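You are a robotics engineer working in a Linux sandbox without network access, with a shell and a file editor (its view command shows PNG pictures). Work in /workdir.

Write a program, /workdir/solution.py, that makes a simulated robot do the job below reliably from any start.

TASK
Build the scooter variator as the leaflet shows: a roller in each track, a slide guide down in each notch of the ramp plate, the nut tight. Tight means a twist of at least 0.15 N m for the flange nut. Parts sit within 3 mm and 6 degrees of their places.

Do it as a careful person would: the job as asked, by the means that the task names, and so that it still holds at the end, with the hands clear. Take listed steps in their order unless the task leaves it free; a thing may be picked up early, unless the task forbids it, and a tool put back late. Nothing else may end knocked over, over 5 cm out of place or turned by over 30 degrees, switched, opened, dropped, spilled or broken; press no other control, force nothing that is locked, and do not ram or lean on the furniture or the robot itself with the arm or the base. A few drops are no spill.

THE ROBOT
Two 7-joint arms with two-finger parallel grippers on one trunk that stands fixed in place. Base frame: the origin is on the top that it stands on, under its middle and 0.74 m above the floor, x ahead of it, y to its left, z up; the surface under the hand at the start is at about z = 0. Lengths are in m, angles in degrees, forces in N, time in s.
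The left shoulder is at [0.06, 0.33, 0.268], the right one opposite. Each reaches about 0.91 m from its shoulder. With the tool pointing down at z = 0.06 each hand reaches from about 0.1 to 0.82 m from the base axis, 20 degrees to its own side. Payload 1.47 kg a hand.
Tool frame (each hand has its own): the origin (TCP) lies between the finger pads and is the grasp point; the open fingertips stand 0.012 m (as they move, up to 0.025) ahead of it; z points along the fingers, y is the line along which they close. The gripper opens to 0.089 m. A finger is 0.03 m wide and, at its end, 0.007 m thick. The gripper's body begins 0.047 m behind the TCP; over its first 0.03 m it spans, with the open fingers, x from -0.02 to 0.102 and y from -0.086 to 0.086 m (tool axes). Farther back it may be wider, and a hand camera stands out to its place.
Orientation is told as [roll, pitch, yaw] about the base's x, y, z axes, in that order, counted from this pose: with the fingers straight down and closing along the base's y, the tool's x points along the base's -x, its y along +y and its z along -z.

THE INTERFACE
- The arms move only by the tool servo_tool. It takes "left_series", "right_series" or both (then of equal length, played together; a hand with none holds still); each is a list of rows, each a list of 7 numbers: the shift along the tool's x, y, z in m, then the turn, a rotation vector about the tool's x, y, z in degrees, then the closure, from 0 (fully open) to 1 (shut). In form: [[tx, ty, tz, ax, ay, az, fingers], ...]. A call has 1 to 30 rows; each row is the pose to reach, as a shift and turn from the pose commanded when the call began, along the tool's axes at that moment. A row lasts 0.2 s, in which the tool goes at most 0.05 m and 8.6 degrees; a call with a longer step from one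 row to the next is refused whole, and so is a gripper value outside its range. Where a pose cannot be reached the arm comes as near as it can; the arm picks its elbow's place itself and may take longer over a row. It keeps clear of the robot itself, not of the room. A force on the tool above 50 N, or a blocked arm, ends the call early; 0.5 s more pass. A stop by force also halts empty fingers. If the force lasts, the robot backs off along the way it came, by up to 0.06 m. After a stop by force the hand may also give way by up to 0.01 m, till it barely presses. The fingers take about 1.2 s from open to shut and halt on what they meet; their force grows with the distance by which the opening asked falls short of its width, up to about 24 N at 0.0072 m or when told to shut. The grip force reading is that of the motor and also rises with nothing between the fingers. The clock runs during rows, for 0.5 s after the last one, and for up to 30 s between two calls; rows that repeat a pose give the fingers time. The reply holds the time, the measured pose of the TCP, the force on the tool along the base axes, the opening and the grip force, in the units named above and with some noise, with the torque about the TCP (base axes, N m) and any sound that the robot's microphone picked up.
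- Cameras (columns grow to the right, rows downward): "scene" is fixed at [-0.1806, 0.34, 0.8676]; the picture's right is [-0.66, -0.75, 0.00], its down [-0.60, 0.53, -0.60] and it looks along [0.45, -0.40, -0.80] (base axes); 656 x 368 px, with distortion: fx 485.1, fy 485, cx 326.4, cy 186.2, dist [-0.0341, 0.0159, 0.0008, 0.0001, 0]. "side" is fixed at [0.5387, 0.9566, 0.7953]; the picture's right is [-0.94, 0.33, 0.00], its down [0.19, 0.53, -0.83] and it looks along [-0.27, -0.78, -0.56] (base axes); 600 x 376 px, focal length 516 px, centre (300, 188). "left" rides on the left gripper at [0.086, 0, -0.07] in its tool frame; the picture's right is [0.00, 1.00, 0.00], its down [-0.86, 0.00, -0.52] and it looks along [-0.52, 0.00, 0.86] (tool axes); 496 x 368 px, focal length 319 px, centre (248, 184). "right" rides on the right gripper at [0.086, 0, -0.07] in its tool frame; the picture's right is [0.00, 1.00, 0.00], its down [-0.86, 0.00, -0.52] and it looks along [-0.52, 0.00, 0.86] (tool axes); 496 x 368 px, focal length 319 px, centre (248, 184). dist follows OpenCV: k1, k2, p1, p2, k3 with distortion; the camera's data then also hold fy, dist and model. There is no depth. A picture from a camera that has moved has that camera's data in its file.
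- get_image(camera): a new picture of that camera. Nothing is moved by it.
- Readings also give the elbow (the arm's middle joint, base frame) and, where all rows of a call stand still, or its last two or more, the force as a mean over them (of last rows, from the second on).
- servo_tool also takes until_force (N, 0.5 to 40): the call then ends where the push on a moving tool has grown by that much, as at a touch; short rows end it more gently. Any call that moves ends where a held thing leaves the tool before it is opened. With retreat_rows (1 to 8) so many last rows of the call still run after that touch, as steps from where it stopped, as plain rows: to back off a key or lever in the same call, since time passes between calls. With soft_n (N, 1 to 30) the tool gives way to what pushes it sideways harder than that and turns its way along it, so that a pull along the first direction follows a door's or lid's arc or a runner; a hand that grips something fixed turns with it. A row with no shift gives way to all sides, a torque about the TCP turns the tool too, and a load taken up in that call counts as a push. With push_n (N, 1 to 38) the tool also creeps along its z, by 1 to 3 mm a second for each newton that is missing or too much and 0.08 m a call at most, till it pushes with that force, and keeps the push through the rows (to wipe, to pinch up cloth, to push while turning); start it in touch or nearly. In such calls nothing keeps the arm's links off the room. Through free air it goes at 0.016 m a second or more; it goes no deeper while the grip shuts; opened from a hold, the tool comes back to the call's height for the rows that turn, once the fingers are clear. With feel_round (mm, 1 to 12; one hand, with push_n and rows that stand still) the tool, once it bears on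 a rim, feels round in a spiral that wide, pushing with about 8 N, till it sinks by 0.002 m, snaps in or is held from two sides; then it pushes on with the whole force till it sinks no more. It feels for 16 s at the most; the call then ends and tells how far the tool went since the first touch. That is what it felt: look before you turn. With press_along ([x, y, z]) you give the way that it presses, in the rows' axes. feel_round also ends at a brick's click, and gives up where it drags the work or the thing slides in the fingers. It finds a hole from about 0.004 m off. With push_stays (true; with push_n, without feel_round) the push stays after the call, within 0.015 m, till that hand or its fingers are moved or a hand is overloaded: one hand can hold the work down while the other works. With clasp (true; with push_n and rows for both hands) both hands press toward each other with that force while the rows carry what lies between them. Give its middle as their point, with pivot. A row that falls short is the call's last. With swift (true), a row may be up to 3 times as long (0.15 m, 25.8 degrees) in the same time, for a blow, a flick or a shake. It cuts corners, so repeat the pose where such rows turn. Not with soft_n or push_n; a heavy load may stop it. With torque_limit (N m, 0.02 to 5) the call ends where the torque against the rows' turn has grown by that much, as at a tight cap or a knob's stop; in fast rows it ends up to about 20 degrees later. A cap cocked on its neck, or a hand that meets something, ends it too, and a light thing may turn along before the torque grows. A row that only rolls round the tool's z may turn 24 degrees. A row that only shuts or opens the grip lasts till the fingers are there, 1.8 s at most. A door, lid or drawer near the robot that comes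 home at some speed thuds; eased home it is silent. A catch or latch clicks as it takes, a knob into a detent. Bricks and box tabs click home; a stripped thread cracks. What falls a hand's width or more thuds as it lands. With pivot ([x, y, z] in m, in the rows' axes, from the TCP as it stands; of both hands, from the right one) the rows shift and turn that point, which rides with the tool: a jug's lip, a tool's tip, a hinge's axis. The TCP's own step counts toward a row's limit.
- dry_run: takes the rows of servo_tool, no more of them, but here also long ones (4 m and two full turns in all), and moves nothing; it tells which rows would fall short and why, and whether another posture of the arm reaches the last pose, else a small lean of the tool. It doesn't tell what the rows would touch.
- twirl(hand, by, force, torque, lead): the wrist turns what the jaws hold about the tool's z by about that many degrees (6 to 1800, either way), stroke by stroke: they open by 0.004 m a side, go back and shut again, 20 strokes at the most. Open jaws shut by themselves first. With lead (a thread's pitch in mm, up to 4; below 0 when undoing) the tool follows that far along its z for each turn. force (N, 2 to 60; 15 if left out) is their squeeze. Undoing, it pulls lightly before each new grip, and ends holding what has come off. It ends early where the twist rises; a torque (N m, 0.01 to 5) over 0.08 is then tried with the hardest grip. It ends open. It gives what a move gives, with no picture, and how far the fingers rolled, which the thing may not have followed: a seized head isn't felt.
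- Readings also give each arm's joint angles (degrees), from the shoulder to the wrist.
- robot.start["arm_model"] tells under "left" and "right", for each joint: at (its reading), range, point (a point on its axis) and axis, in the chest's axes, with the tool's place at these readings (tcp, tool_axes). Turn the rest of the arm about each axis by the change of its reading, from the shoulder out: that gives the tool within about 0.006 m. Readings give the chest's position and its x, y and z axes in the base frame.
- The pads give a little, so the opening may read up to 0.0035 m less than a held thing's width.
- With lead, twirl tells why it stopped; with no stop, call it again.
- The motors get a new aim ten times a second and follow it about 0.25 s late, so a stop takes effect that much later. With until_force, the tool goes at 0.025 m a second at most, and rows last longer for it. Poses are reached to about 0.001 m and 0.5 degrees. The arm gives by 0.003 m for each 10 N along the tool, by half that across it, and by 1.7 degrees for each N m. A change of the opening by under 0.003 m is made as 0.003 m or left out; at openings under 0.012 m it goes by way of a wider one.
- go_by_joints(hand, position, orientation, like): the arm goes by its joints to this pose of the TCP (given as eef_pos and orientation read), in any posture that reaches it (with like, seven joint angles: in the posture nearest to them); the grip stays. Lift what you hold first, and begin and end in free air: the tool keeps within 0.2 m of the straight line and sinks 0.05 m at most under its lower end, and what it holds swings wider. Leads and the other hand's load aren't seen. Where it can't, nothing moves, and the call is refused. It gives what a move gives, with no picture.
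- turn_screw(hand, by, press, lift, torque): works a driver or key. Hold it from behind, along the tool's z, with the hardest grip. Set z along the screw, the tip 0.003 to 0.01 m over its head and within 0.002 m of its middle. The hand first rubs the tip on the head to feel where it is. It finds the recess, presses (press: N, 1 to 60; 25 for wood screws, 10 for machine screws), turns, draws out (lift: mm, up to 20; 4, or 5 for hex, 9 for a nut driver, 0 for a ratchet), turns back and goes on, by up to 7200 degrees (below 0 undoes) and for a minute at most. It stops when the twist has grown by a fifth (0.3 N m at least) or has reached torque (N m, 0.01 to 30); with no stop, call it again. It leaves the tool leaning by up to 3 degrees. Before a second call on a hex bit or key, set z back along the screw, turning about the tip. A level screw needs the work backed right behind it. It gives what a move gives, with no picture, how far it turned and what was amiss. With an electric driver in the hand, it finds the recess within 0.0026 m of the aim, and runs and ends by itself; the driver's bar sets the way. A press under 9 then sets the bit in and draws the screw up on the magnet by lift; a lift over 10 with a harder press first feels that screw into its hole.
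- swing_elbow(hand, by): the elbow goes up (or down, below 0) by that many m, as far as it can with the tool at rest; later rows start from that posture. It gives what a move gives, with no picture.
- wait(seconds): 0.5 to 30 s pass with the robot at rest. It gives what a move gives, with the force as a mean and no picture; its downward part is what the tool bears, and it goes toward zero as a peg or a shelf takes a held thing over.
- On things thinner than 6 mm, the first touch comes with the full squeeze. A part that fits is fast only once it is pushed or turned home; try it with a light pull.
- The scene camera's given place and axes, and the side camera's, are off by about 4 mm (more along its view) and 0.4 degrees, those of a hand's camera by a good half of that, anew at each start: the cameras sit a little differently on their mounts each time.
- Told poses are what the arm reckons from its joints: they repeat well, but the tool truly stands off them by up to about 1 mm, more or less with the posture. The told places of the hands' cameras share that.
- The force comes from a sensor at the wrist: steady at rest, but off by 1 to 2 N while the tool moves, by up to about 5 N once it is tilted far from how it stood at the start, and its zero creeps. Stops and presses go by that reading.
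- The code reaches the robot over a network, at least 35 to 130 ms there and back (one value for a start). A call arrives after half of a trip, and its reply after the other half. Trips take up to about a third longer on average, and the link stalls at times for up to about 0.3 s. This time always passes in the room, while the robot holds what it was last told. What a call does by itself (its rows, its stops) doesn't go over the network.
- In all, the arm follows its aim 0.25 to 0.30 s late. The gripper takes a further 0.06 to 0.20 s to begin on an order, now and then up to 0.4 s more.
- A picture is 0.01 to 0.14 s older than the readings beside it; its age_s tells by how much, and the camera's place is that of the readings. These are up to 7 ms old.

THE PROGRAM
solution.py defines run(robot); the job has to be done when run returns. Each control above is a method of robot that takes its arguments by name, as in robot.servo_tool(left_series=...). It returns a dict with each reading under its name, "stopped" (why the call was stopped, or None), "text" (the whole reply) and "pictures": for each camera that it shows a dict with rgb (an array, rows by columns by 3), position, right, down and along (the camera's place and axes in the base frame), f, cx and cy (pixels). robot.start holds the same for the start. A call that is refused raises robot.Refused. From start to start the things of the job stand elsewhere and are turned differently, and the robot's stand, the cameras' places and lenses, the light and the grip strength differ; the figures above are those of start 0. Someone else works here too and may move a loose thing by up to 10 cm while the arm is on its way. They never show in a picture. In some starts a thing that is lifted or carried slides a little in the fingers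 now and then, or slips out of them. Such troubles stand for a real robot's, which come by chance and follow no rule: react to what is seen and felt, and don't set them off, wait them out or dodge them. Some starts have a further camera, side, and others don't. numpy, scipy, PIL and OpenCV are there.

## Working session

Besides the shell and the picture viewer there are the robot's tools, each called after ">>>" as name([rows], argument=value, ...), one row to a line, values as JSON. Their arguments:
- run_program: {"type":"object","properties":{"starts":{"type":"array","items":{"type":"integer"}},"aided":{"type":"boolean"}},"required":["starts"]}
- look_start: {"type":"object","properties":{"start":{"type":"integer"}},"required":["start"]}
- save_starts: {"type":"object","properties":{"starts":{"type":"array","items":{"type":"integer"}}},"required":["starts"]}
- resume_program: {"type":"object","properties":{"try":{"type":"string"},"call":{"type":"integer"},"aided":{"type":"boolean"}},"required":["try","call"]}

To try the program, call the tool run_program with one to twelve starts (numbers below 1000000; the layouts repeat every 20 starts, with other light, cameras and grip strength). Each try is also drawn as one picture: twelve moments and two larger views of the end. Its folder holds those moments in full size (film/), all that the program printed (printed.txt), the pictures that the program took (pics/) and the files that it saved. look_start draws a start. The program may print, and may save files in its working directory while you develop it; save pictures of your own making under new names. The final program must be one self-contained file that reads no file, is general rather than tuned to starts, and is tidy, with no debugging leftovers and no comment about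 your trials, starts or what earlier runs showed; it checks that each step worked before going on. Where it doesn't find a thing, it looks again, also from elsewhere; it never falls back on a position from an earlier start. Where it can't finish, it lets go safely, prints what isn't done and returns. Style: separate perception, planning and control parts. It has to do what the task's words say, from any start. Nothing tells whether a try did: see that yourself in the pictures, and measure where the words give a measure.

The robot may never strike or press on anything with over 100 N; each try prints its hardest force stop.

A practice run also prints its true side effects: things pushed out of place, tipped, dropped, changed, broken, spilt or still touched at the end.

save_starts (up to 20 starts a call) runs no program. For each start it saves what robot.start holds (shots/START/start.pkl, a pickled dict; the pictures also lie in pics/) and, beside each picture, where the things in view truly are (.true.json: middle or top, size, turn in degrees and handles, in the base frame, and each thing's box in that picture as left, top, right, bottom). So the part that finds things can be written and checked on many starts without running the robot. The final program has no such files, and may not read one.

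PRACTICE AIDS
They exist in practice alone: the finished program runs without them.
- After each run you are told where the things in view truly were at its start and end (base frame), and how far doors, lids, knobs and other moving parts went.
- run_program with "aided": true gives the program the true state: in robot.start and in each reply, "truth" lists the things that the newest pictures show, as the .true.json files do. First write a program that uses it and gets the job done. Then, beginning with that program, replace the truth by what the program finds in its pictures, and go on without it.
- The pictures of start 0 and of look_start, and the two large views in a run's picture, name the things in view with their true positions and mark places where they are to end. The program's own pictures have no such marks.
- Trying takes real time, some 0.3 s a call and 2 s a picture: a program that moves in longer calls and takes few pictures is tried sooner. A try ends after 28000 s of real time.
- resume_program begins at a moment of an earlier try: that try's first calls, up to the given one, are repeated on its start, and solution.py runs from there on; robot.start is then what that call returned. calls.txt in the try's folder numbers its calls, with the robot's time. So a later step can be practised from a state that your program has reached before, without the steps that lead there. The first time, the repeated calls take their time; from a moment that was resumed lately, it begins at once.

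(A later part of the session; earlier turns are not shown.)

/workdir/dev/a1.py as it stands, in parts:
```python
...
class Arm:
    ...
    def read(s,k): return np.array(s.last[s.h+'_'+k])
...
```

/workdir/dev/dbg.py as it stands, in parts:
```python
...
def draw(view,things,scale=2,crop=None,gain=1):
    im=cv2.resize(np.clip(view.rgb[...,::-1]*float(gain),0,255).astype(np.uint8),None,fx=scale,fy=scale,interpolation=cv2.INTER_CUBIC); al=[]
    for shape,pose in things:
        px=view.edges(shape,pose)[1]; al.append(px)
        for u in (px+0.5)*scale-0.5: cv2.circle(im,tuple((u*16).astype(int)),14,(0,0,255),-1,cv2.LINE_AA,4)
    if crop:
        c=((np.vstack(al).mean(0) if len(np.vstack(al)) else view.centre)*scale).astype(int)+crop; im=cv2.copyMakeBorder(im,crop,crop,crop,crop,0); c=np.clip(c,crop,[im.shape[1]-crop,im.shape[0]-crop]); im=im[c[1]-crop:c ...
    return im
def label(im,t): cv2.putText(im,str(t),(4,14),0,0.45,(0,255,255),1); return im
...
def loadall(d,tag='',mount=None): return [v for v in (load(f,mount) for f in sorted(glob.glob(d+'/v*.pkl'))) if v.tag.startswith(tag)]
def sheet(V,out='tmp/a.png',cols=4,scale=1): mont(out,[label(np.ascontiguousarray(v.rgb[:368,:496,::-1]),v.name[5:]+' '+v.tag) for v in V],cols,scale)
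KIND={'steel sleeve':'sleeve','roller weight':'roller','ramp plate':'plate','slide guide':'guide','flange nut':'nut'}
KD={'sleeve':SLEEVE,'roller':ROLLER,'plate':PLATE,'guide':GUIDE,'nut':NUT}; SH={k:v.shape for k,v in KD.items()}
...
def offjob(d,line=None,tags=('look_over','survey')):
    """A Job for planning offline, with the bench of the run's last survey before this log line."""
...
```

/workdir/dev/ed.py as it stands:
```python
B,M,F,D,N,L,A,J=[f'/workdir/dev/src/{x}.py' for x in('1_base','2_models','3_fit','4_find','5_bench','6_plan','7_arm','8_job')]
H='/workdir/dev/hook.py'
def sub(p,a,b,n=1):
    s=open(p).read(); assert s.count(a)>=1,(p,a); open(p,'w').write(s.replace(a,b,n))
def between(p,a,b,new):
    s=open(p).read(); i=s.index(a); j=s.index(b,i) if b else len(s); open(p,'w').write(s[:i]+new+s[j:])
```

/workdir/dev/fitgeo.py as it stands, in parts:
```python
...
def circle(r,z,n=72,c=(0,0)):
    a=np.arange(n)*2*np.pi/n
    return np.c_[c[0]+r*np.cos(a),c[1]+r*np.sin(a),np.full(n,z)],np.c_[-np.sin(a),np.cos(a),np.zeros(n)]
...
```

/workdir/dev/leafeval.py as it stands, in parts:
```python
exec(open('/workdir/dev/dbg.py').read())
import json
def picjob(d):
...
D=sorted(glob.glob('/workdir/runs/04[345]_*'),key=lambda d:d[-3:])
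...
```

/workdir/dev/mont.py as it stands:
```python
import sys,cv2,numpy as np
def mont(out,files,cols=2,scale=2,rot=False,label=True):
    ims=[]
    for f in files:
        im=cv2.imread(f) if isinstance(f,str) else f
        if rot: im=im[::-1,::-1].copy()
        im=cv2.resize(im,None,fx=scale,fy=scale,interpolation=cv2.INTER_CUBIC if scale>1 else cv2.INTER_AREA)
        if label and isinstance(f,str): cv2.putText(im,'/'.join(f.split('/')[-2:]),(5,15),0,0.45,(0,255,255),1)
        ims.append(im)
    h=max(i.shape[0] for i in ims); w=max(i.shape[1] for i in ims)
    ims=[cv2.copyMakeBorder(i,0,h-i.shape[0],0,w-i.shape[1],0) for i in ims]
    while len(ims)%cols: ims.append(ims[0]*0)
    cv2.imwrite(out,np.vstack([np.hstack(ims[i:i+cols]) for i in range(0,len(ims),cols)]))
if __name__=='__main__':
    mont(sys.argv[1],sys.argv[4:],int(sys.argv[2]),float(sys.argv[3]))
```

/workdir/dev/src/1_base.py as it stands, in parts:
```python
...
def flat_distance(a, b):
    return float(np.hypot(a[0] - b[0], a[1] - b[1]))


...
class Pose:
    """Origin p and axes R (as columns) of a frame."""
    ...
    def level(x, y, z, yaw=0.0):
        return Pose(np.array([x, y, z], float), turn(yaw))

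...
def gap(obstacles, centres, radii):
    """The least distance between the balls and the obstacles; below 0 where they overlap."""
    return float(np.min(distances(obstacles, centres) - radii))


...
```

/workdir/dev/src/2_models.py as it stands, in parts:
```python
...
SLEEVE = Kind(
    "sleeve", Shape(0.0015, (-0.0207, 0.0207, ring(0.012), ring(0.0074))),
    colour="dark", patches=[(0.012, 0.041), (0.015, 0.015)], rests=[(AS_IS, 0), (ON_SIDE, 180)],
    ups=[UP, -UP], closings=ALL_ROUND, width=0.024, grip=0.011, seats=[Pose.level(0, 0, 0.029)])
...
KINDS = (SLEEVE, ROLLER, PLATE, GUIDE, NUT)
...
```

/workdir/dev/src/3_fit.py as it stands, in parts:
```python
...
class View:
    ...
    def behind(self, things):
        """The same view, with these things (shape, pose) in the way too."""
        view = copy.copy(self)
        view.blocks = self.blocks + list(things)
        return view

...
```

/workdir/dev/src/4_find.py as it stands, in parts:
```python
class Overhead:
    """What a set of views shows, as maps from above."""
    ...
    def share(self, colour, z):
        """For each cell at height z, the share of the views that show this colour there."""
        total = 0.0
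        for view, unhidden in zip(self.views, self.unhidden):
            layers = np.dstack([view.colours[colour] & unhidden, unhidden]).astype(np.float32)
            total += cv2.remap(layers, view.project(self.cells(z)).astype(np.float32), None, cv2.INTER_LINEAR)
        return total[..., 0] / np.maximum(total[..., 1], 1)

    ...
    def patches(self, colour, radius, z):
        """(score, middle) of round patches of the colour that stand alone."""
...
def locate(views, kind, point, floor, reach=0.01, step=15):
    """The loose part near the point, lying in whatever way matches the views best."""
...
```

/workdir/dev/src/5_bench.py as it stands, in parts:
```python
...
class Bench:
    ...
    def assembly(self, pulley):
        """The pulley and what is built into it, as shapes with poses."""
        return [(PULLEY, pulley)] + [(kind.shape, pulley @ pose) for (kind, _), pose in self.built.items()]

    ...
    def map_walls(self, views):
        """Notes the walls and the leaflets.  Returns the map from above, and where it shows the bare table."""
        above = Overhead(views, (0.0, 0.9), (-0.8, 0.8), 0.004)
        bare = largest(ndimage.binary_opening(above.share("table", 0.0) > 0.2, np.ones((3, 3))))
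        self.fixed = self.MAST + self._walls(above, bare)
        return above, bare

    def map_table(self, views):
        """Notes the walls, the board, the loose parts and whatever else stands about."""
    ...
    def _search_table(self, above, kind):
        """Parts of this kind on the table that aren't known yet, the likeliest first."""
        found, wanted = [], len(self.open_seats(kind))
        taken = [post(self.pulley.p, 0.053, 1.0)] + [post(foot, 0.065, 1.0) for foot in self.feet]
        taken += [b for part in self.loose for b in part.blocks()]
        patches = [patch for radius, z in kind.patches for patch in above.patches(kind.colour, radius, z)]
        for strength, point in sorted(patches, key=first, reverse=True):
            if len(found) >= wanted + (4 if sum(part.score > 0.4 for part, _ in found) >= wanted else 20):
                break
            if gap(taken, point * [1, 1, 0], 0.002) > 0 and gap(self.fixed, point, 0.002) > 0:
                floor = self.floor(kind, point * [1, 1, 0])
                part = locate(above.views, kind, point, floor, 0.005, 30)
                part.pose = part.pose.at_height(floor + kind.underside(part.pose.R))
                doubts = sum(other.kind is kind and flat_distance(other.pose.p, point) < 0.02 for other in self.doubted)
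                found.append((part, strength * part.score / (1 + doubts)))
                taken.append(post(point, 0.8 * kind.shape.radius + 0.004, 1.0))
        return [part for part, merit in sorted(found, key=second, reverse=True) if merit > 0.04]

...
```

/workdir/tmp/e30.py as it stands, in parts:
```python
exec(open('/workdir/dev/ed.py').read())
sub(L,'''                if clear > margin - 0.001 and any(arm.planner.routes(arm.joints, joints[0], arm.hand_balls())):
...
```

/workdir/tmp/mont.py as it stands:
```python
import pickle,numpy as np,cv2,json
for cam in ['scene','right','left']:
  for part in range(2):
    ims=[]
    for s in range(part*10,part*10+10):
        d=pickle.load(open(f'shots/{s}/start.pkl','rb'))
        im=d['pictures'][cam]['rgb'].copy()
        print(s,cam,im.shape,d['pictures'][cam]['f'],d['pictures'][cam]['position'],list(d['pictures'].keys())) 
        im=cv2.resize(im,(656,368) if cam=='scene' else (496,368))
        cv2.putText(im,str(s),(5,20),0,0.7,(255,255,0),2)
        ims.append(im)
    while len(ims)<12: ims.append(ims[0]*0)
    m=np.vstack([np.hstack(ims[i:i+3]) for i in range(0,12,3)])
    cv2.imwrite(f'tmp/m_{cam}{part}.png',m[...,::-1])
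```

>>> run_program(starts=[52,200,201,202,203,204,205,206,207,208], aided=true)

```text
start 52: the program ran to its end; ended at 750 s after 372 calls; force stops 0; side effects: none; picture: runs/048_start52/film.png
truly, at the start (base frame, m): steel sleeve middle [0.408, -0.286, 0.021], turned -77.0 degrees; roller weight middle [0.284, 0.243, 0.016], turned 10.0 degrees; roller weight middle [0.291, 0.2, 0.016], turned 10.0 degrees; roller weight middle [0.299, 0.156, 0.016], turned 10.0 degrees; roller weight middle [0.34, 0.253, 0.016], turned -170.0 degrees; roller weight middle [0.348, 0.209, 0.016], turned -170.0 degrees; roller weight middle [0.355, 0.166, 0.016], turned -170.0 degrees; ramp plate middle [0.208, -0.209, 0.007], turned 10.0 degrees; slide guide middle [0.237, -0.07, 0.009], turned 174.0 degrees; slide guide middle [0.361, 0.101, 0.009], turned 78.0 degrees; slide guide middle [0.469, 0.347, 0.009], turned -110.0 degrees; flange nut middle [0.312, -0.273, 0.006], turned 72.0 degrees; leaflet middle [0.551, 0.045, 0.133], turned -76.0 degrees; roller board middle [0.319, 0.205, 0.004], turned -80.0 degrees
truly, at the end (base frame, m): ramp plate middle [0.355, -0.011, 0.057], turned 59.0 degrees; slide guide middle [0.313, -0.01, 0.053], turned 180.0 degrees; slide guide middle [0.376, -0.046, 0.053], turned -60.0 degrees; slide guide middle [0.376, 0.026, 0.053], turned 60.0 degrees; flange nut middle [0.355, -0.01, 0.07], turned 71.0 degrees; roller board middle [0.319, 0.205, 0.004], turned -80.0 degrees; new brake pad middle [0.395, 0.556, 0.031], turned -90.0 degrees; pad pin middle [0.275, 0.596, 0.016], turned -88.0 degrees; pad stand middle [0.395, 0.58, 0.01], turned -90.0 degrees; new brake pad middle [0.395, 0.604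, 0.031], turned 90.0 degrees; pin rest middle [0.275, 0.594, 0.007], turned -90.0 degrees; leaflet middle [0.551, 0.045, 0.133], turned -76.0 degrees
The variator is built and its nut is tight.

start 200: the program ran to its end; ended at 736 s after 400 calls; force stops 0; side effects: none; picture: runs/048_start200/film.png
truly, at the start (base frame, m): steel sleeve middle [0.141, 0.016, 0.021], turned -122.0 degrees; roller weight middle [0.232, 0.224, 0.016], turned 2.0 degrees; roller weight middle [0.233, 0.18, 0.016], turned 2.0 degrees; roller weight middle [0.235, 0.136, 0.016], turned 2.0 degrees; roller weight middle [0.289, 0.226, 0.016], turned -178.0 degrees; roller weight middle [0.291, 0.182, 0.016], turned -178.0 degrees; roller weight middle [0.292, 0.138, 0.016], turned -178.0 degrees; ramp plate middle [0.257, -0.235, 0.007], turned 82.0 degrees; slide guide middle [0.302, -0.117, 0.009], turned 58.0 degrees; slide guide middle [0.379, 0.148, 0.009], turned 114.0 degrees; slide guide middle [0.387, 0.188, 0.009], turned 148.0 degrees; flange nut middle [0.433, -0.025, 0.006], turned -31.0 degrees; leaflet middle [0.566, -0.015, 0.133], turned -90.0 degrees; new brake pad middle [0.345, 0.556, 0.031], turned -90.0 degrees; roller board middle [0.262, 0.181, 0.004], turned -88.0 degrees; pad stand middle [0.345, 0.58, 0.01], turned -90.0 degrees
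truly, at the end (base frame, m): ramp plate middle [0.305, -0.01, 0.057], turned 60.0 degrees; slide guide middle [0.325, -0.046, 0.053], turned -59.0 degrees; slide guide middle [0.263, -0.01, 0.053], turned 180.0 degrees; slide guide middle [0.326, 0.027, 0.053], turned 60.0 degrees; flange nut middle [0.305, -0.01, 0.07], turned 142.0 degrees; new brake pad middle [0.345, 0.556, 0.031], turned -90.0 degrees; roller board middle [0.262, 0.181, 0.004], turned -88.0 degrees; pad stand middle [0.345, 0.58, 0.01], turned -90.0 degrees; new brake pad middle [0.345, 0.604, 0.031], turned 90.0 degrees; pad pin middle [0.225, 0.596, 0.016], turned -88.0 degrees; pin rest middle [0.225, 0.594, 0.007], turned -90.0 degrees
The variator is built and its nut is tight.

start 201: the program ran to its end; ended at 945 s after 501 calls; force stops 0; side effects: none; picture: runs/048_start201/film.png
truly, at the start (base frame, m): steel sleeve middle [0.447, -0.207, 0.021], turned 37.0 degrees; roller weight middle [0.369, 0.221, 0.016], turned -24.0 degrees; roller weight middle [0.351, 0.181, 0.016], turned -24.0 degrees; roller weight middle [0.333, 0.141, 0.016], turned -24.0 degrees; roller weight middle [0.421, 0.198, 0.016], turned 156.0 degrees; roller weight middle [0.404, 0.158, 0.016], turned 156.0 degrees; roller weight middle [0.386, 0.118, 0.016], turned 156.0 degrees; ramp plate middle [0.156, -0.213, 0.007], turned 98.0 degrees; slide guide middle [0.165, -0.006, 0.009], turned 159.0 degrees; slide guide middle [0.244, -0.064, 0.009], turned 30.0 degrees; slide guide middle [0.21, 0.08, 0.009], turned 149.0 degrees; flange nut middle [0.458, -0.04, 0.006], turned -50.0 degrees; leaflet middle [0.596, -0.14, 0.133], turned -90.0 degrees; roller board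 middle [0.377, 0.169, 0.004], turned -114.0 degrees
truly, at the end (base frame, m): ramp plate middle [0.355, -0.06, 0.057], turned 59.0 degrees; slide guide middle [0.314, -0.06, 0.053], turned 180.0 degrees; slide guide middle [0.376, -0.024, 0.053], turned 60.0 degrees; slide guide middle [0.376, -0.096, 0.053], turned -60.0 degrees; flange nut middle [0.355, -0.06, 0.07], turned 174.0 degrees; new brake pad middle [0.395, 0.506, 0.031], turned -90.0 degrees; pad pin middle [0.275, 0.546, 0.016], turned -88.0 degrees; pad stand middle [0.395, 0.53, 0.01], turned -90.0 degrees; new brake pad middle [0.395, 0.554, 0.031], turned 90.0 degrees; pin rest middle [0.275, 0.544, 0.007], turned -90.0 degrees; roller board middle [0.377, 0.169, 0.004], turned -114.0 degrees; leaflet middle [0.596, -0.14, 0.133], turned -90.0 degrees
Setback: the ramp plate slipped out of the fingers.
Setback: the slide guide isn't where it was seen.
The variator is built and its nut is tight.

start 202: the program ran to its end; ended at 686 s after 371 calls; force stops 0; side effects: none; picture: runs/048_start202/film.png
truly, at the start (base frame, m): steel sleeve middle [0.263, -0.267, 0.021], turned 121.0 degrees; roller weight middle [0.29, 0.147, 0.016], turned 13.0 degrees; roller weight middle [0.3, 0.104, 0.016], turned 13.0 degrees; roller weight middle [0.31, 0.061, 0.016], turned 13.0 degrees; roller weight middle [0.346, 0.16, 0.016], turned -167.0 degrees; roller weight middle [0.356, 0.117, 0.016], turned -167.0 degrees; roller weight middle [0.366, 0.075, 0.016], turned -167.0 degrees; ramp plate middle [0.386, -0.311, 0.007], turned 150.0 degrees; slide guide middle [0.421, -0.1, 0.009], turned 69.0 degrees; slide guide middle [0.15, -0.147, 0.009], turned 17.0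 degrees; slide guide middle [0.212, -0.002, 0.009], turned 85.0 degrees; flange nut middle [0.416, -0.158, 0.006], turned -32.0 degrees; roller board middle [0.328, 0.111, 0.004], turned -77.0 degrees; leaflet middle [0.571, -0.115, 0.133], turned -90.0 degrees
truly, at the end (base frame, m): ramp plate middle [0.306, -0.11, 0.057], turned 179.0 degrees; slide guide middle [0.264, -0.11, 0.053], turned 180.0 degrees; slide guide middle [0.325, -0.146, 0.053], turned -61.0 degrees; slide guide middle [0.326, -0.074, 0.053], turned 60.0 degrees; flange nut middle [0.305, -0.11, 0.07], turned 14.0 degrees; new brake pad middle [0.345, 0.456, 0.031], turned -90.0 degrees; new brake pad middle [0.345, 0.504, 0.031], turned 90.0 degrees; pad stand middle [0.345, 0.48, 0.01], turned -90.0 degrees; pad pin middle [0.225, 0.496, 0.016], turned -88.0 degrees; pin rest middle [0.225, 0.494, 0.007], turned -90.0 degrees; leaflet middle [0.574, 0.57, 0.133], turned -90.0 degrees; roller board middle [0.328, 0.111, 0.004], turned -77.0 degrees; leaflet middle [0.571, -0.115, 0.133], turned -90.0 degrees
The variator is built and its nut is tight.

start 203: the program ran to its end; ended at 727 s after 391 calls; force stops 0; side effects: none; picture: runs/048_start203/film.png
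truly, at the start (base frame, m): steel sleeve middle [0.152, -0.155, 0.021], turned 11.0 degrees; roller weight middle [0.244, 0.23, 0.016], turned -34.0 degrees; roller weight middle [0.219, 0.194, 0.016], turned -34.0 degrees; roller weight middle [0.195, 0.157, 0.016], turned -34.0 degrees; roller weight middle [0.292, 0.198, 0.016], turned 146.0 degrees; roller weight middle [0.267, 0.162, 0.016], turned 146.0 degrees; roller weight middle [0.242, 0.125, 0.016], turned 146.0 degrees; ramp plate middle [0.346, -0.206, 0.007], turned 19.0 degrees; slide guide middle [0.167, -0.018, 0.009], turned -5.0 degrees; slide guide middle [0.457, -0.004, 0.009], turned -46.0 degrees; slide guide middle [0.267, 0.031, 0.009], turned 114.0 degrees; flange nut middle [0.218, -0.006, 0.006], turned 101.0 degrees; leaflet middle [0.608, -0.107, 0.133], turned -96.0 degrees; roller board middle [0.243, 0.178, 0.004], turned -124.0 degrees
truly, at the end (base frame, m): ramp plate middle [0.355, -0.009, 0.057], turned 60.0 degrees; slide guide middle [0.376, -0.046, 0.053], turned -60.0 degrees; slide guide middle [0.313, -0.01, 0.053], turned -180.0 degrees; slide guide middle [0.376, 0.026, 0.053], turned 60.0 degrees; flange nut middle [0.355, -0.01, 0.07], turned 116.0 degrees; new brake pad middle [0.395, 0.556, 0.031], turned -90.0 degrees; roller board middle [0.243, 0.178, 0.004], turned -124.0 degrees; pad pin middle [0.275, 0.596, 0.016], turned -88.0 degrees; pad stand middle [0.395, 0.58, 0.01], turned -90.0 degrees; new brake pad middle [0.395, 0.604, 0.031], turned 90.0 degrees; pin rest middle [0.275, 0.594, 0.007], turned -90.0 degrees; leaflet middle [0.608, -0.107, 0.133], turned -96.0 degrees
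The variator is built and its nut is tight.

start 204: the program ran to its end; ended at 714 s after 399 calls; force stops 0; side effects: none; picture: runs/048_start204/film.png
truly, at the start (base frame, m): steel sleeve middle [0.394, -0.19, 0.021], turned -148.0 degrees; roller weight middle [0.281, 0.17, 0.016], turned -4.0 degrees; roller weight middle [0.278, 0.126, 0.016], turned -4.0 degrees; roller weight middle [0.275, 0.083, 0.016], turned -4.0 degrees; roller weight middle [0.339, 0.166, 0.016], turned 176.0 degrees; roller weight middle [0.336, 0.122, 0.016], turned 176.0 degrees; roller weight middle [0.332, 0.079, 0.016], turned 176.0 degrees; ramp plate middle [0.193, -0.283, 0.007], turned -77.0 degrees; slide guide middle [0.22, 0.005, 0.009], turned 177.0 degrees; slide guide middle [0.176, 0.239, 0.009], turned 0.0 degrees; slide guide middle [0.32, -0.007, 0.009], turned -131.0 degrees; flange nut middle [0.365, -0.1, 0.006], turned 16.0 degrees; leaflet middle [0.526, -0.098, 0.133], turned -90.0 degrees; roller board middle [0.307, 0.124, 0.004], turned -94.0 degrees; new brake pad middle [0.295, 0.456, 0.031], turned -90.0 degrees
truly, at the end (base frame, m): ramp plate middle [0.255, -0.11, 0.057], turned -60.0 degrees; slide guide middle [0.213, -0.11, 0.053], turned 180.0 degrees; slide guide middle [0.276, -0.146, 0.053], turned -60.0 degrees; slide guide middle [0.276, -0.074, 0.053], turned 60.0 degrees; flange nut middle [0.255, -0.11, 0.07], turned -21.0 degrees; new brake pad middle [0.295, 0.456, 0.031], turned -90.0 degrees; new brake pad middle [0.295, 0.504, 0.031], turned 90.0 degrees; pad stand middle [0.295, 0.48, 0.01], turned -90.0 degrees; pad pin middle [0.175, 0.496, 0.016], turned -88.0 degrees; leaflet middle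 [0.523, 0.57, 0.133], turned -90.0 degrees; pin rest middle [0.175, 0.494, 0.007], turned -90.0 degrees; roller board middle [0.307, 0.125, 0.004], turned -94.0 degrees; leaflet middle [0.526, -0.098, 0.133], turned -90.0 degrees
The variator is built and its nut is tight.

start 205: the program ran to its end; ended at 715 s after 382 calls; force stops 0; side effects: none; picture: runs/048_start205/film.png
truly, at the start (base frame, m): steel sleeve middle [0.385, -0.2, 0.021], turned 53.0 degrees; roller weight middle [0.182, 0.182, 0.016], turned -13.0 degrees; roller weight middle [0.172, 0.139, 0.016], turned -13.0 degrees; roller weight middle [0.162, 0.096, 0.016], turned -13.0 degrees; roller weight middle [0.238, 0.169, 0.016], turned 167.0 degrees; roller weight middle [0.228, 0.126, 0.016], turned 167.0 degrees; roller weight middle [0.218, 0.083, 0.016], turned 167.0 degrees; ramp plate middle [0.254, -0.226, 0.007], turned 113.0 degrees; slide guide middle [0.501, 0.062, 0.009], turned 45.0 degrees; slide guide middle [0.402, 0.107, 0.009], turned 148.0 degrees; slide guide middle [0.493, 0.25, 0.009], turned 158.0 degrees; flange nut middle [0.157, -0.054, 0.006], turned 164.0 degrees; leaflet middle [0.624, -0.01, 0.133], turned -90.0 degrees; roller board middle [0.2, 0.132, 0.004], turned -103.0 degrees
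truly, at the end (base frame, m): ramp plate middle [0.355, -0.009, 0.057], turned 180.0 degrees; slide guide middle [0.376, 0.026, 0.053], turned 60.0 degrees; slide guide middle [0.313, -0.01, 0.053], turned 180.0 degrees; slide guide middle [0.376, -0.046, 0.053], turned -60.0 degrees; flange nut middle [0.355, -0.01, 0.07], turned -164.0 degrees; new brake pad middle [0.395, 0.556, 0.031], turned -90.0 degrees; pad stand middle [0.395, 0.58, 0.01], turned -90.0 degrees; new brake pad middle [0.395, 0.604, 0.031], turned 90.0 degrees; roller board middle [0.2, 0.132, 0.004], turned -103.0 degrees
The variator is built and its nut is tight.

start 206: the program ran to its end; ended at 1005 s after 513 calls; force stops 0; side effects: none; picture: runs/048_start206/film.png
truly, at the start (base frame, m): steel sleeve middle [0.129, -0.1, 0.021], turned 58.0 degrees; roller weight middle [0.38, 0.272, 0.016], turned 10.0 degrees; roller weight middle [0.388, 0.229, 0.016], turned 10.0 degrees; roller weight middle [0.395, 0.185, 0.016], turned 10.0 degrees; roller weight middle [0.437, 0.282, 0.016], turned -170.0 degrees; roller weight middle [0.444, 0.238, 0.016], turned -170.0 degrees; roller weight middle [0.451, 0.195, 0.016], turned -170.0 degrees; ramp plate middle [0.32, -0.213, 0.007], turned -164.0 degrees; slide guide middle [0.378, 0.124, 0.009], turned -118.0 degrees; slide guide middle [0.158, 0.068, 0.009], turned -126.0 degrees; flange nut middle [0.27, -0.085, 0.006], turned -78.0 degrees; new brake pad middle [0.395, 0.606, 0.031], turned -90.0 degrees; leaflet middle [0.601, 0.0, 0.133], turned -88.0 degrees; pad stand middle [0.395, 0.63, 0.01], turned -90.0 degrees; new brake pad middle [0.395, 0.654, 0.031], turned 90.0 degrees; roller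 board middle [0.416, 0.234, 0.004], turned -80.0 degrees
truly, at the end (base frame, m): ramp plate middle [0.355, 0.04, 0.057], turned 179.0 degrees; slide guide middle [0.313, 0.041, 0.053], turned 180.0 degrees; slide guide middle [0.375, 0.004, 0.053], turned -60.0 degrees; slide guide middle [0.376, 0.076, 0.053], turned 60.0 degrees; flange nut middle [0.355, 0.04, 0.07], turned -110.0 degrees; roller board middle [0.416, 0.234, 0.004], turned -80.0 degrees; new brake pad middle [0.395, 0.606, 0.031], turned -90.0 degrees; pad stand middle [0.395, 0.63, 0.01], turned -90.0 degrees; new brake pad middle [0.395, 0.654, 0.031], turned 90.0 degrees
Setback: the sleeve isn't where it was seen.
Setback: the sleeve isn't where it was seen.
Setback: stopped (left hand): the held thing left the tool; the commanded pose is now the measured one.
The variator is built and its nut is tight.

start 207: the program ran to its end; ended at 945 s after 502 calls; force stops 0; side effects: none; picture: runs/048_start207/film.png
truly, at the start (base frame, m): steel sleeve middle [0.32, -0.102, 0.021], turned 63.0 degrees; roller weight middle [0.198, 0.219, 0.016], turned 27.0 degrees; roller weight middle [0.218, 0.18, 0.016], turned 27.0 degrees; roller weight middle [0.238, 0.141, 0.016], turned 27.0 degrees; roller weight middle [0.249, 0.245, 0.016], turned -153.0 degrees; roller weight middle [0.269, 0.206, 0.016], turned -153.0 degrees; roller weight middle [0.289, 0.167, 0.016], turned -153.0 degrees; ramp plate middle [0.388, -0.255, 0.007], turned -58.0 degrees; slide guide middle [0.347, 0.383, 0.009], turned 15.0 degrees; slide guide middle [0.483, 0.119, 0.009], turned 158.0 degrees; slide guide middle [0.473, -0.044, 0.009], turned -165.0 degrees; flange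 nut middle [0.135, -0.033, 0.006], turned -34.0 degrees; pad pin middle [0.275, 0.596, 0.016], turned -88.0 degrees; new brake pad middle [0.395, 0.604, 0.031], turned 90.0 degrees; pin rest middle [0.275, 0.594, 0.007], turned -90.0 degrees; new brake pad middle [0.395, 0.556, 0.031], turned -90.0 degrees
truly, at the end (base frame, m): ramp plate middle [0.355, -0.009, 0.057], turned -61.0 degrees; slide guide middle [0.376, -0.046, 0.053], turned -60.0 degrees; slide guide middle [0.314, -0.009, 0.053], turned -180.0 degrees; slide guide middle [0.376, 0.026, 0.053], turned 60.0 degrees; flange nut middle [0.355, -0.01, 0.07], turned -101.0 degrees; new brake pad middle [0.395, 0.556, 0.031], turned -90.0 degrees; roller board middle [0.243, 0.193, 0.004], turned -63.0 degrees; pad pin middle [0.275, 0.596, 0.016], turned -88.0 degrees; pad stand middle [0.395, 0.58, 0.01], turned -90.0 degrees; new brake pad middle [0.395, 0.604, 0.031], turned 90.0 degrees; pin rest middle [0.275, 0.594, 0.007], turned -90.0 degrees
Setback: the slide guide isn't where it was seen.
The variator is built and its nut is tight.

start 208: the program ran to its end; ended at 741 s after 370 calls; force stops 0; side effects: none; picture: runs/048_start208/film.png
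truly, at the start (base frame, m): steel sleeve middle [0.202, 0.006, 0.021], turned -79.0 degrees; roller weight middle [0.296, 0.105, 0.016], turned 11.0 degrees; roller weight middle [0.305, 0.062, 0.016], turned 11.0 degrees; roller weight middle [0.313, 0.019, 0.016], turned 11.0 degrees; roller weight middle [0.352, 0.116, 0.016], turned -169.0 degrees; roller weight middle [0.361, 0.073, 0.016], turned -169.0 degrees; roller weight middle [0.37, 0.03, 0.016], turned -169.0 degrees; ramp plate middle [0.238, -0.262, 0.007], turned -121.0 degrees; slide guide middle [0.186, 0.109, 0.009], turned 145.0 degrees; slide guide middle [0.477, -0.078, 0.009], turned 96.0 degrees; slide guide middle [0.445, 0.082, 0.009], turned -130.0 degrees; flange nut middle [0.24, -0.066, 0.006], turned -52.0 degrees; leaflet middle [0.627, -0.098, 0.133], turned -89.0 degrees; roller board middle [0.333, 0.068, 0.004], turned -79.0 degrees; new brake pad middle [0.395, 0.456, 0.031], turned -90.0 degrees
truly, at the end (base frame, m): ramp plate middle [0.355, -0.109, 0.057], turned -61.0 degrees; slide guide middle [0.376, -0.074, 0.053], turned 60.0 degrees; slide guide middle [0.376, -0.146, 0.053], turned -61.0 degrees; slide guide middle [0.313, -0.109, 0.053], turned 180.0 degrees; flange nut middle [0.355, -0.11, 0.07], turned -46.0 degrees; leaflet middle [0.623, 0.57, 0.133], turned -90.0 degrees; roller board middle [0.333, 0.068, 0.004], turned -79.0 degrees
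The variator is built and its nut is tight.
```

```bash
cd /workdir && python3 dev/rep.py 048; grep -n -E "PRINT|locate sleeve|settle sleeve|loose|picture.*examine sleeve" runs/048_start206/log.txt | cut -c1-420 | head -40
```

```text
048_start200 cal 0.4 0.59 0.57 | loc sle0.50 rol0.53 pla0.74 gui0.63 nut0.70 | held sle1:0.43/0.3 rol6:0.43/1.7 pla1:0.74/0.4 gui3:0.38/0.6 nut1:0.65/0.3 | seat sle0.16/0.3 rol0.44/1.1 pla0.51/0.5 gui0.49/0.7 nut0.61/0.5 | flips 3 F 4
     407:REFUSED
048_start201 cal 0.47 0.61 0.58 | loc sle0.55 rol0.58 pla0.68 gui0.03 nut0.49 | held sle1:0.52/0.4 rol6:0.48/1.4 pla1:0.64/0.4 gui3:0.51/0.8 nut1:0.63/0.6 | seat sle0.19/1.2 rol0.48/1.1 pla0.10/2.5 gui0.08/2.7 nut0.56/0.2 | flips 4 F 6
     376:the ramp plate slipped out of the fingers. 537:the slide guide isn't where it was seen. 650:REFUSED
048_start202 cal 0.33 0.56 0.58 | loc sle0.55 rol0.51 pla0.68 gui0.63 nut0.69 | held sle1:0.63/0.4 rol6:0.51/1.3 pla1:0.78/0.3 gui3:0.55/0.8 nut1:0.70/0.6 | seat sle0.21/0.6 rol0.37/0.6 pla0.53/0.5 gui0.52/1.2 nut0.59/0.4 | flips 2 F 5
048_start203 cal 0.45 0.57 0.59 | loc sle0.52 rol0.54 pla0.71 gui0.51 nut0.49 | held sle1:0.65/0.2 rol6:0.43/1.6 pla1:0.79/0.4 gui3:0.55/0.4 nut1:0.75/0.2 | seat sle0.19/1.3 rol0.36/1.0 pla0.55/0.8 gui0.46/0.8 nut0.60/0.2 | flips 2 F 4
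     69:REFUSED
048_start204 cal 0.45 0.6 0.61 | loc sle0.52 rol0.55 pla0.67 gui0.65 nut0.70 | held sle1:0.48/0.3 rol6:0.46/1.0 pla1:0.77/0.7 gui3:0.48/0.6 nut1:0.76/0.2 | seat sle0.19/0.4 rol0.46/1.0 pla0.56/0.6 gui0.51/0.6 nut0.66/0.3 | flips 3 F 6
048_start205 cal 0.32 0.58 0.61 | loc sle0.59 rol0.49 pla0.74 gui0.64 nut0.61 | held sle1:0.52/0.4 rol6:0.51/1.5 pla1:0.67/0.5 gui3:0.38/0.7 nut1:0.66/0.4 | seat sle0.19/0.6 rol0.39/0.8 pla0.48/0.7 gui0.48/0.5 nut0.63/0.1 | flips 2 F 4
048_start206 cal 0.52 0.59 0.62 | loc sle0.01 rol0.55 pla0.79 gui0.61 nut0.72 | held sle1:0.66/0.4 rol6:0.43/2.1 pla1:0.78/0.5 gui3:0.46/1.4 nut1:0.74/0.4 | seat sle0.11/0.6 rol0.09/2.9 pla0.48/0.4 gui0.56/0.8 nut0.61/0.2 | flips 2 F 6
     76:the sleeve isn't where it was seen. 116:the sleeve isn't where it was seen. 272:stopped (left hand): the held thing left the tool; the commanded pose 
048_start207 cal 0.43 0.56 0.59 | loc sle0.40 rol0.56 pla0.77 gui0.00 nut0.56 | held sle1:0.48/0.4 rol6:0.37/0.8 pla1:0.77/0.2 gui3:0.50/0.8 nut1:0.60/0.4 | seat sle0.22/1.0 rol0.42/1.0 pla0.50/0.4 gui0.09/3.0 nut0.62/0.2 | flips 4 F 10
     504:the slide guide isn't where it was seen.
048_start208 cal 0.42 0.61 0.57 | loc sle0.56 rol0.50 pla0.73 gui0.63 nut0.52 | held sle1:0.43/0.4 rol6:0.46/1.1 pla1:0.69/0.6 gui3:0.39/0.8 nut1:0.51/0.4 | seat sle0.20/1.0 rol0.40/1.3 pla0.49/0.6 gui0.58/0.7 nut0.57/0.3 | flips 1 F 4
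048_start52 cal 0.38 0.59 0.57 | loc sle0.51 rol0.58 pla0.74 gui0.66 nut0.60 | held sle1:0.75/1.4 rol6:0.38/2.2 pla1:0.74/0.6 gui3:0.45/1.4 nut1:0.71/0.4 | seat sle0.20/0.6 rol0.43/1.2 pla0.50/0.8 gui0.49/1.1 nut0.72/0.6 | flips 1 F 12
38:   # loose [('ramp p', [319, -213, 8], 0.58), ('roller', [444, 239, 16], 0.65), ('roller', [451, 196, 16], 0.66), ('roller', [395, 186, 16], 0.58), ('roller', [437, 282, 16], 0.53), ('roller', [387, 230, 16], 0.54), ('roller', [380, 272, 16], 0.52), ('flange', [270, -84, 6], 0.51), ('sleeve', [128, -99, 21], 0.8), ('slide ', [378, 125, 9], 0.64), ('slide ', [267, 326, 9], 0.55), ('slide ', [159, 71, 9], 0.57)]
41:37 picture 17 right examine sleeve
42:   # locate sleeve [128.4, -100.4, 20.7] [0.0, 0.0, -13.0] 0.59
43:   # settle sleeve 0.6
57:50 picture 18 right examine sleeve
58:   # locate sleeve [128.8, -100.5, 20.4] [-0.2, -0.9, 14.6] 0.24
59:   # settle sleeve 0.01
73:63 picture 19 right examine sleeve
74:   # locate sleeve [135.3, -104.2, 12.0] [82.5, 42.5, 42.5] 0.01
75:   # settle sleeve 0.01
76:   # PRINT Setback: the sleeve isn't where it was seen.
104:   # loose [('ramp p', [319, -213, 8], 0.61), ('roller', [443, 239, 16], 0.67), ('roller', [451, 196, 16], 0.66), ('roller', [395, 186, 16], 0.56), ('roller', [436, 282, 16], 0.53), ('roller', [379, 273, 16], 0.53), ('roller', [387, 229, 16], 0.53), ('flange', [270, -84, 7], 0.5), ('sleeve', [739, -555, 12], 0.51), ('slide ', [378, 124, 9], 0.58), ('slide ', [267, 326, 9], 0.53), ('slide ', [159, 71, 9], 0.53)]
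109:94 picture 32 right examine sleeve
110:   # locate sleeve [741.7, -566.6, 12.0] [36.9, 104.9, 104.9] 0.12
111:   # settle sleeve 0.08
113:96 picture 33 right examine sleeve
114:   # locate sleeve [741.4, -566.4, 12.0] [36.9, 104.9, 104.9] 0.14
115:   # settle sleeve 0.08
116:   # PRINT Setback: the sleeve isn't where it was seen.
164:   # loose [('ramp p', [319, -213, 7], 0.59), ('roller', [451, 195, 16], 0.55), ('roller', [444, 239, 16], 0.54), ('roller', [395, 186, 16], 0.52), ('roller', [380, 273, 16], 0.57), ('roller', [388, 230, 16], 0.5), ('roller', [437, 282, 16], 0.51), ('flange', [269, -85, 6], 0.51), ('sleeve', [198, -98, 21], 0.64), ('slide ', [158, 70, 9], 0.54), ('slide ', [378, 125, 9], 0.51), ('slide ', [268, 325, 9], 0.44)]
168:146 picture 55 right examine sleeve
169:   # locate sleeve [197.2, -98.8, 20.7] [0.0, 0.0, -0.0] 0.49
170:   # settle sleeve 0.52
174:149 picture 56 right examine sleeve
175:   # locate sleeve [197.3, -98.9, 19.0] [-0.4, 0.6, 0.9] 0.75
176:   # settle sleeve 0.66
272:   # PRINT Setback: stopped (left hand): the held thing left the tool; the commanded pose is now the measured one.
305:   # loose [('ramp p', [319, -213, 8], 0.59), ('roller', [444, 239, 16], 0.65), ('roller', [423, 144, 10], 0.62), ('roller', [395, 186, 16], 0.6), ('roller', [437, 282, 16], 0.55), ('roller', [387, 230, 16], 0.52), ('flange', [270, -84, 6], 0.5), ('slide ', [378, 125, 9], 0.57), ('slide ', [267, 327, 9], 0.49), ('slide ', [159, 71, 9], 0.57)]
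764:   # PRINT The variator is built and its nut is tight.
```

```bash
cd /workdir && cat > tmp/q3.py <<'E'
exec(open('/workdir/dev/dbg.py').read())
d='/workdir/runs/048_start206'
job=offjob(d,104)
V=job.views
pose=Pose.level(0.197,-0.099,0.0207)
mont('tmp/a.png',[label(draw(v,[(SLEEVE.shape,pose)],1),v.name[-8:]) for v in V],4,1)
b=job.bench
views=[v.behind(b.assembly(b.pulley)) for v in V]
b.map_table(V)
closer=Overhead(views,(-0.02,0.76),(-0.7,0.7))
P=[patch for radius,z in SLEEVE.patches for patch in closer.patches('dark',radius,z)]
for s,p in sorted(P,key=first,reverse=True)[:30]:
    if gap(b.fixed,p,0.002)>0 and flat_distance(p,b.pulley.p)>0.053:
        print(round(s,2),p,round(locate(views,SLEEVE,p,0,0.005,30).score,2))
    elif flat_distance(p,pose.p)<0.02: print('excluded',s,p,[round(gap([f],p,0.002),3) for f in b.fixed])
E
python3 tmp/q3.py
```

```text
0.75 [ 0.694 -0.516  0.041] 0.11
0.71 [ 0.726 -0.544  0.015] 0.5
0.67 [0.518 0.698 0.041] 0.12
0.65 [-0.02  -0.388  0.015] 0.22
0.63 [ 0.2   -0.098  0.041] 0.82
0.6 [ 0.2   -0.1    0.015] 0.79
0.6 [ 0.062 -0.56   0.041] 0.05
0.59 [ 0.588 -0.56   0.041] 0.06
0.58 [0.514 0.658 0.041] 0.11
0.57 [0.514 0.604 0.041] 0.1
0.56 [0.514 0.568 0.041] 0.1
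0.56 [-0.02   0.392  0.015] 0.2
0.55 [ 0.624 -0.226  0.015] 0.25
0.54 [ 0.15  -0.56   0.041] 0.05
0.53 [ 0.502 -0.56   0.041] 0.04
```

View /workdir/tmp/a.png

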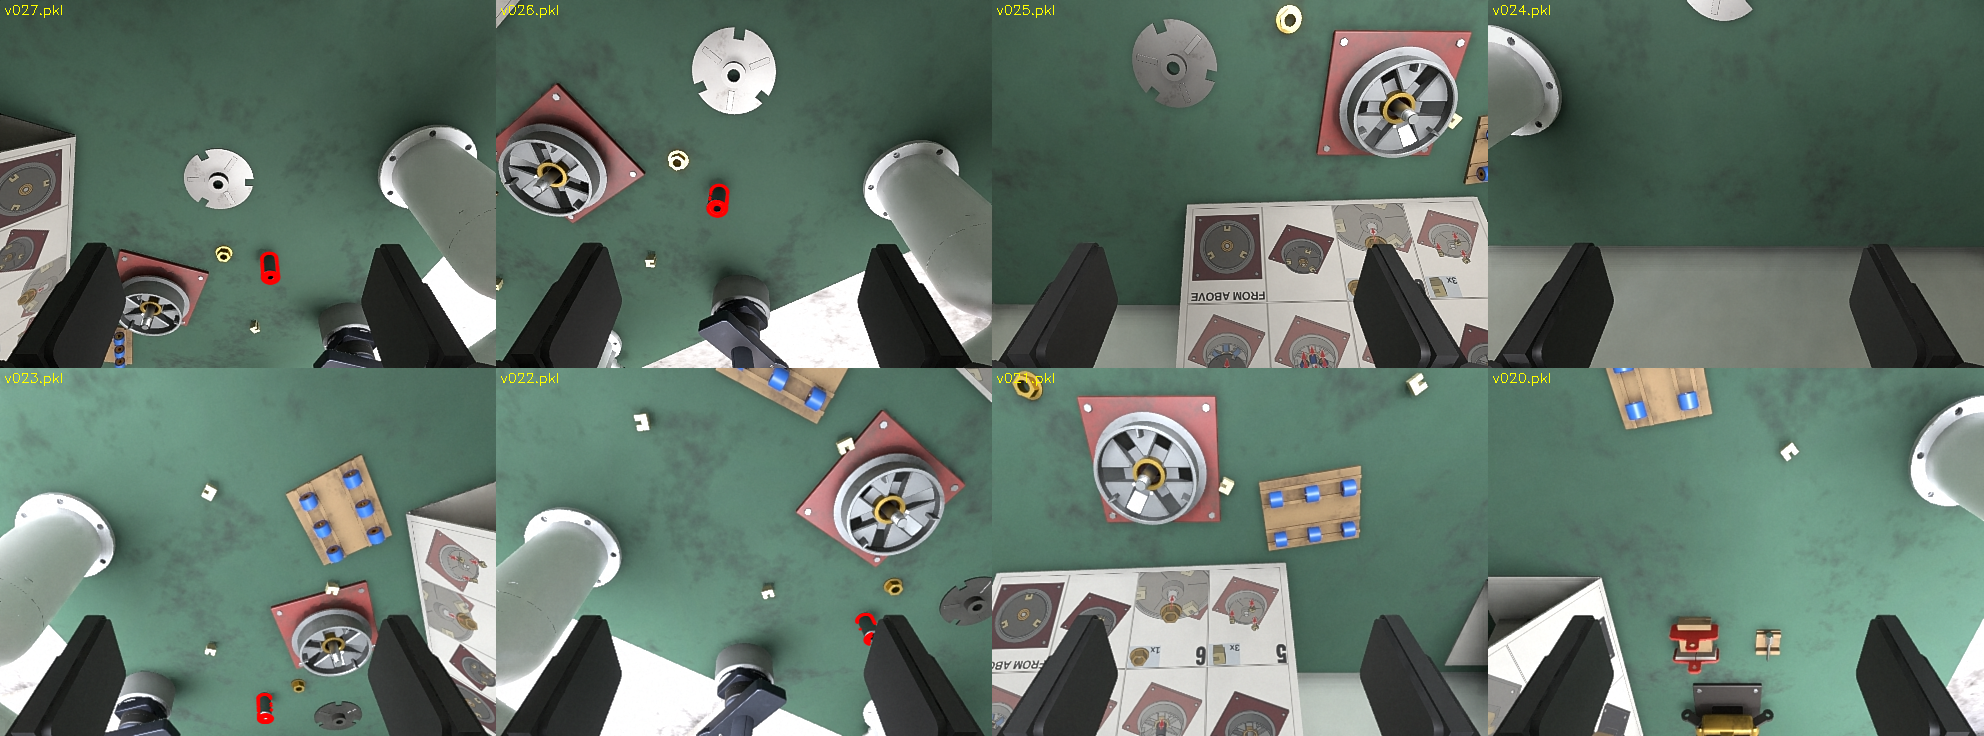

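```bash
cd /workdir && python3 - <<'E'
exec(open('dev/ed.py').read())
sub(N,'''            if len(found) >= wanted + (4 if sum(part.score > 0.4 for part, _ in found) >= wanted else 20):
                break
''','''            if len(found) >= wanted + 20 or sum(merit > 0.85 * strength for _, merit in found) >= wanted:
                break  # the fainter patches can't match those found
''')
E
cat > tmp/q4.py <<'E'
__name__='x'
exec(open('/workdir/dev/leafeval.py').read())
from multiprocessing import Pool
def one(d):
    job=picjob(d); b=job.bench; t=time.process_time()
    calls=[]; global locate; ol=locate
    def nl(views,kind,point,*a):
        r=ol(views,kind,point,*a); calls.append((kind,point,r.score)); return r
    locate=nl
    b.map_table(job.views); t=time.process_time()-t; locate=ol
    T=[(KD[KIND[x['name']]],np.array(x['centre'])) for x in job.truth if x['name'] in KIND]
    miss=[(k.name,c) for k,c in T if not any(p.kind is k and flat_distance(p.pose.p,c)<0.006 for p in b.loose)]
    out=[]
    for k in KINDS:
        cs=[c for c in calls if c[0] is k]; r=[i for i,c in enumerate(cs) if any(kk is k and flat_distance(c[1],cc)<0.012 for kk,cc in T)]
        out.append(f'{k.name[:3]} {max(r,default=-1)+1}/{len(cs)}')
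    return d[-3:],round(t,1),out,miss
import __main__; __main__.one=one; one.__module__='__main__'
with Pool(4) as p:
    for r in p.imap(one,D): print(*r,flush=True)
E
nproc; OMP_NUM_THREADS=1 python3 tmp/q4.py
```

```text
2
100 16.4 ['sle 8/21', 'rol 6/6', 'ram 1/1', 'sli 3/11', 'fla 1/1'] []
101 20.4 ['sle 2/20', 'rol 6/6', 'ram 1/2', 'sli 3/18', 'fla 1/1'] []
102 11.7 ['sle 1/8', 'rol 6/6', 'ram 1/2', 'sli 3/6', 'fla 1/2'] []
103 15.9 ['sle 5/6', 'rol 6/6', 'ram 1/1', 'sli 3/11', 'fla 1/1'] []
104 16.9 ['sle 3/21', 'rol 6/6', 'ram 1/2', 'sli 3/7', 'fla 2/3'] []
105 11.2 ['sle 4/21', 'rol 6/6', 'ram 1/1', 'sli 3/3', 'fla 1/1'] []
106 17.8 ['sle 15/21', 'rol 6/6', 'ram 1/1', 'sli 3/14', 'fla 1/1'] []
107 14.0 ['sle 6/21', 'rol 6/6', 'ram 1/1', 'sli 3/7', 'fla 1/1'] []
108 20.0 ['sle 9/21', 'rol 6/6', 'ram 1/2', 'sli 4/16', 'fla 3/3'] []
109 11.2 ['sle 3/6', 'rol 6/6', 'ram 1/1', 'sli 3/6', 'fla 1/1'] []
110 15.9 ['sle 1/5', 'rol 6/6', 'ram 1/2', 'sli 4/10', 'fla 3/3'] []
111 14.7 ['sle 7/21', 'rol 6/6', 'ram 1/1', 'sli 3/10', 'fla 1/1'] []
112 16.8 ['sle 2/21', 'rol 6/6', 'ram 1/1', 'sli 3/12', 'fla 1/1'] []
113 10.1 ['sle 1/19', 'rol 6/6', 'ram 1/1', 'sli 3/4', 'fla 1/1'] []
114 8.8 ['sle 3/9', 'rol 6/6', 'ram 1/1', 'sli 3/4', 'fla 1/1'] []
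115 14.0 ['sle 9/21', 'rol 6/6', 'ram 1/1', 'sli 3/10', 'fla 1/1'] []
116 10.4 ['sle 5/16', 'rol 6/6', 'ram 1/1', 'sli 2/6', 'fla 1/1'] []
117 11.8 ['sle 6/21', 'rol 6/6', 'ram 1/1', 'sli 3/5', 'fla 1/1'] []
118 7.4 ['sle 1/4', 'rol 6/6', 'ram 1/1', 'sli 3/3', 'fla 1/1'] []
119 9.2 ['sle 2/2', 'rol 6/6', 'ram 1/1', 'sli 3/4', 'fla 1/2'] []
```

```bash
cd /workdir && cat > tmp/q5.py <<'E'
__name__='x'
exec(open('/workdir/dev/leafeval.py').read())
ims=[]
for d in (D[6],D[8],D[15]):
    job=picjob(d); b=job.bench
    views=[v.behind(b.assembly(b.pulley)) for v in job.views]; b.map_walls(views)
    c=Overhead(views,(-0.02,0.76),(-0.7,0.7))
    im=np.dstack([c.share('dark',0.041),0.4*c.share('table',0.041)+0.6*c.share('dark',0.041),c.share('dark',0.041)]); im=np.ascontiguousarray((np.clip(im,0,1)*255).astype(np.uint8))
    P=[patch for radius,z in SLEEVE.patches for patch in c.patches('dark',radius,z)]
    P=[(s,p) for s,p in sorted(P,key=first,reverse=True) if gap(b.fixed,p,0.002)>0 and flat_distance(p,b.pulley.p)>0.053][:25]
    for s,p in P:
        u=(int((p[1]+0.7)/0.002),int((p[0]+0.02)/0.002)); cv2.circle(im,u,7,(0,0,255),1); cv2.putText(im,f'{s:.2f}'[1:],(u[0]+8,u[1]),0,0.35,(0,255,255))
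    t=[t for t in job.truth if t['name']=='steel sleeve'][0]['centre']; cv2.circle(im,(int((t[1]+0.7)/0.002),int((t[0]+0.02)/0.002)),12,(255,255,0),1)
    ims.append(im)
mont('tmp/a.png',ims,2,1.3)
E
python3 tmp/q5.py
```

```text
(no output)
```

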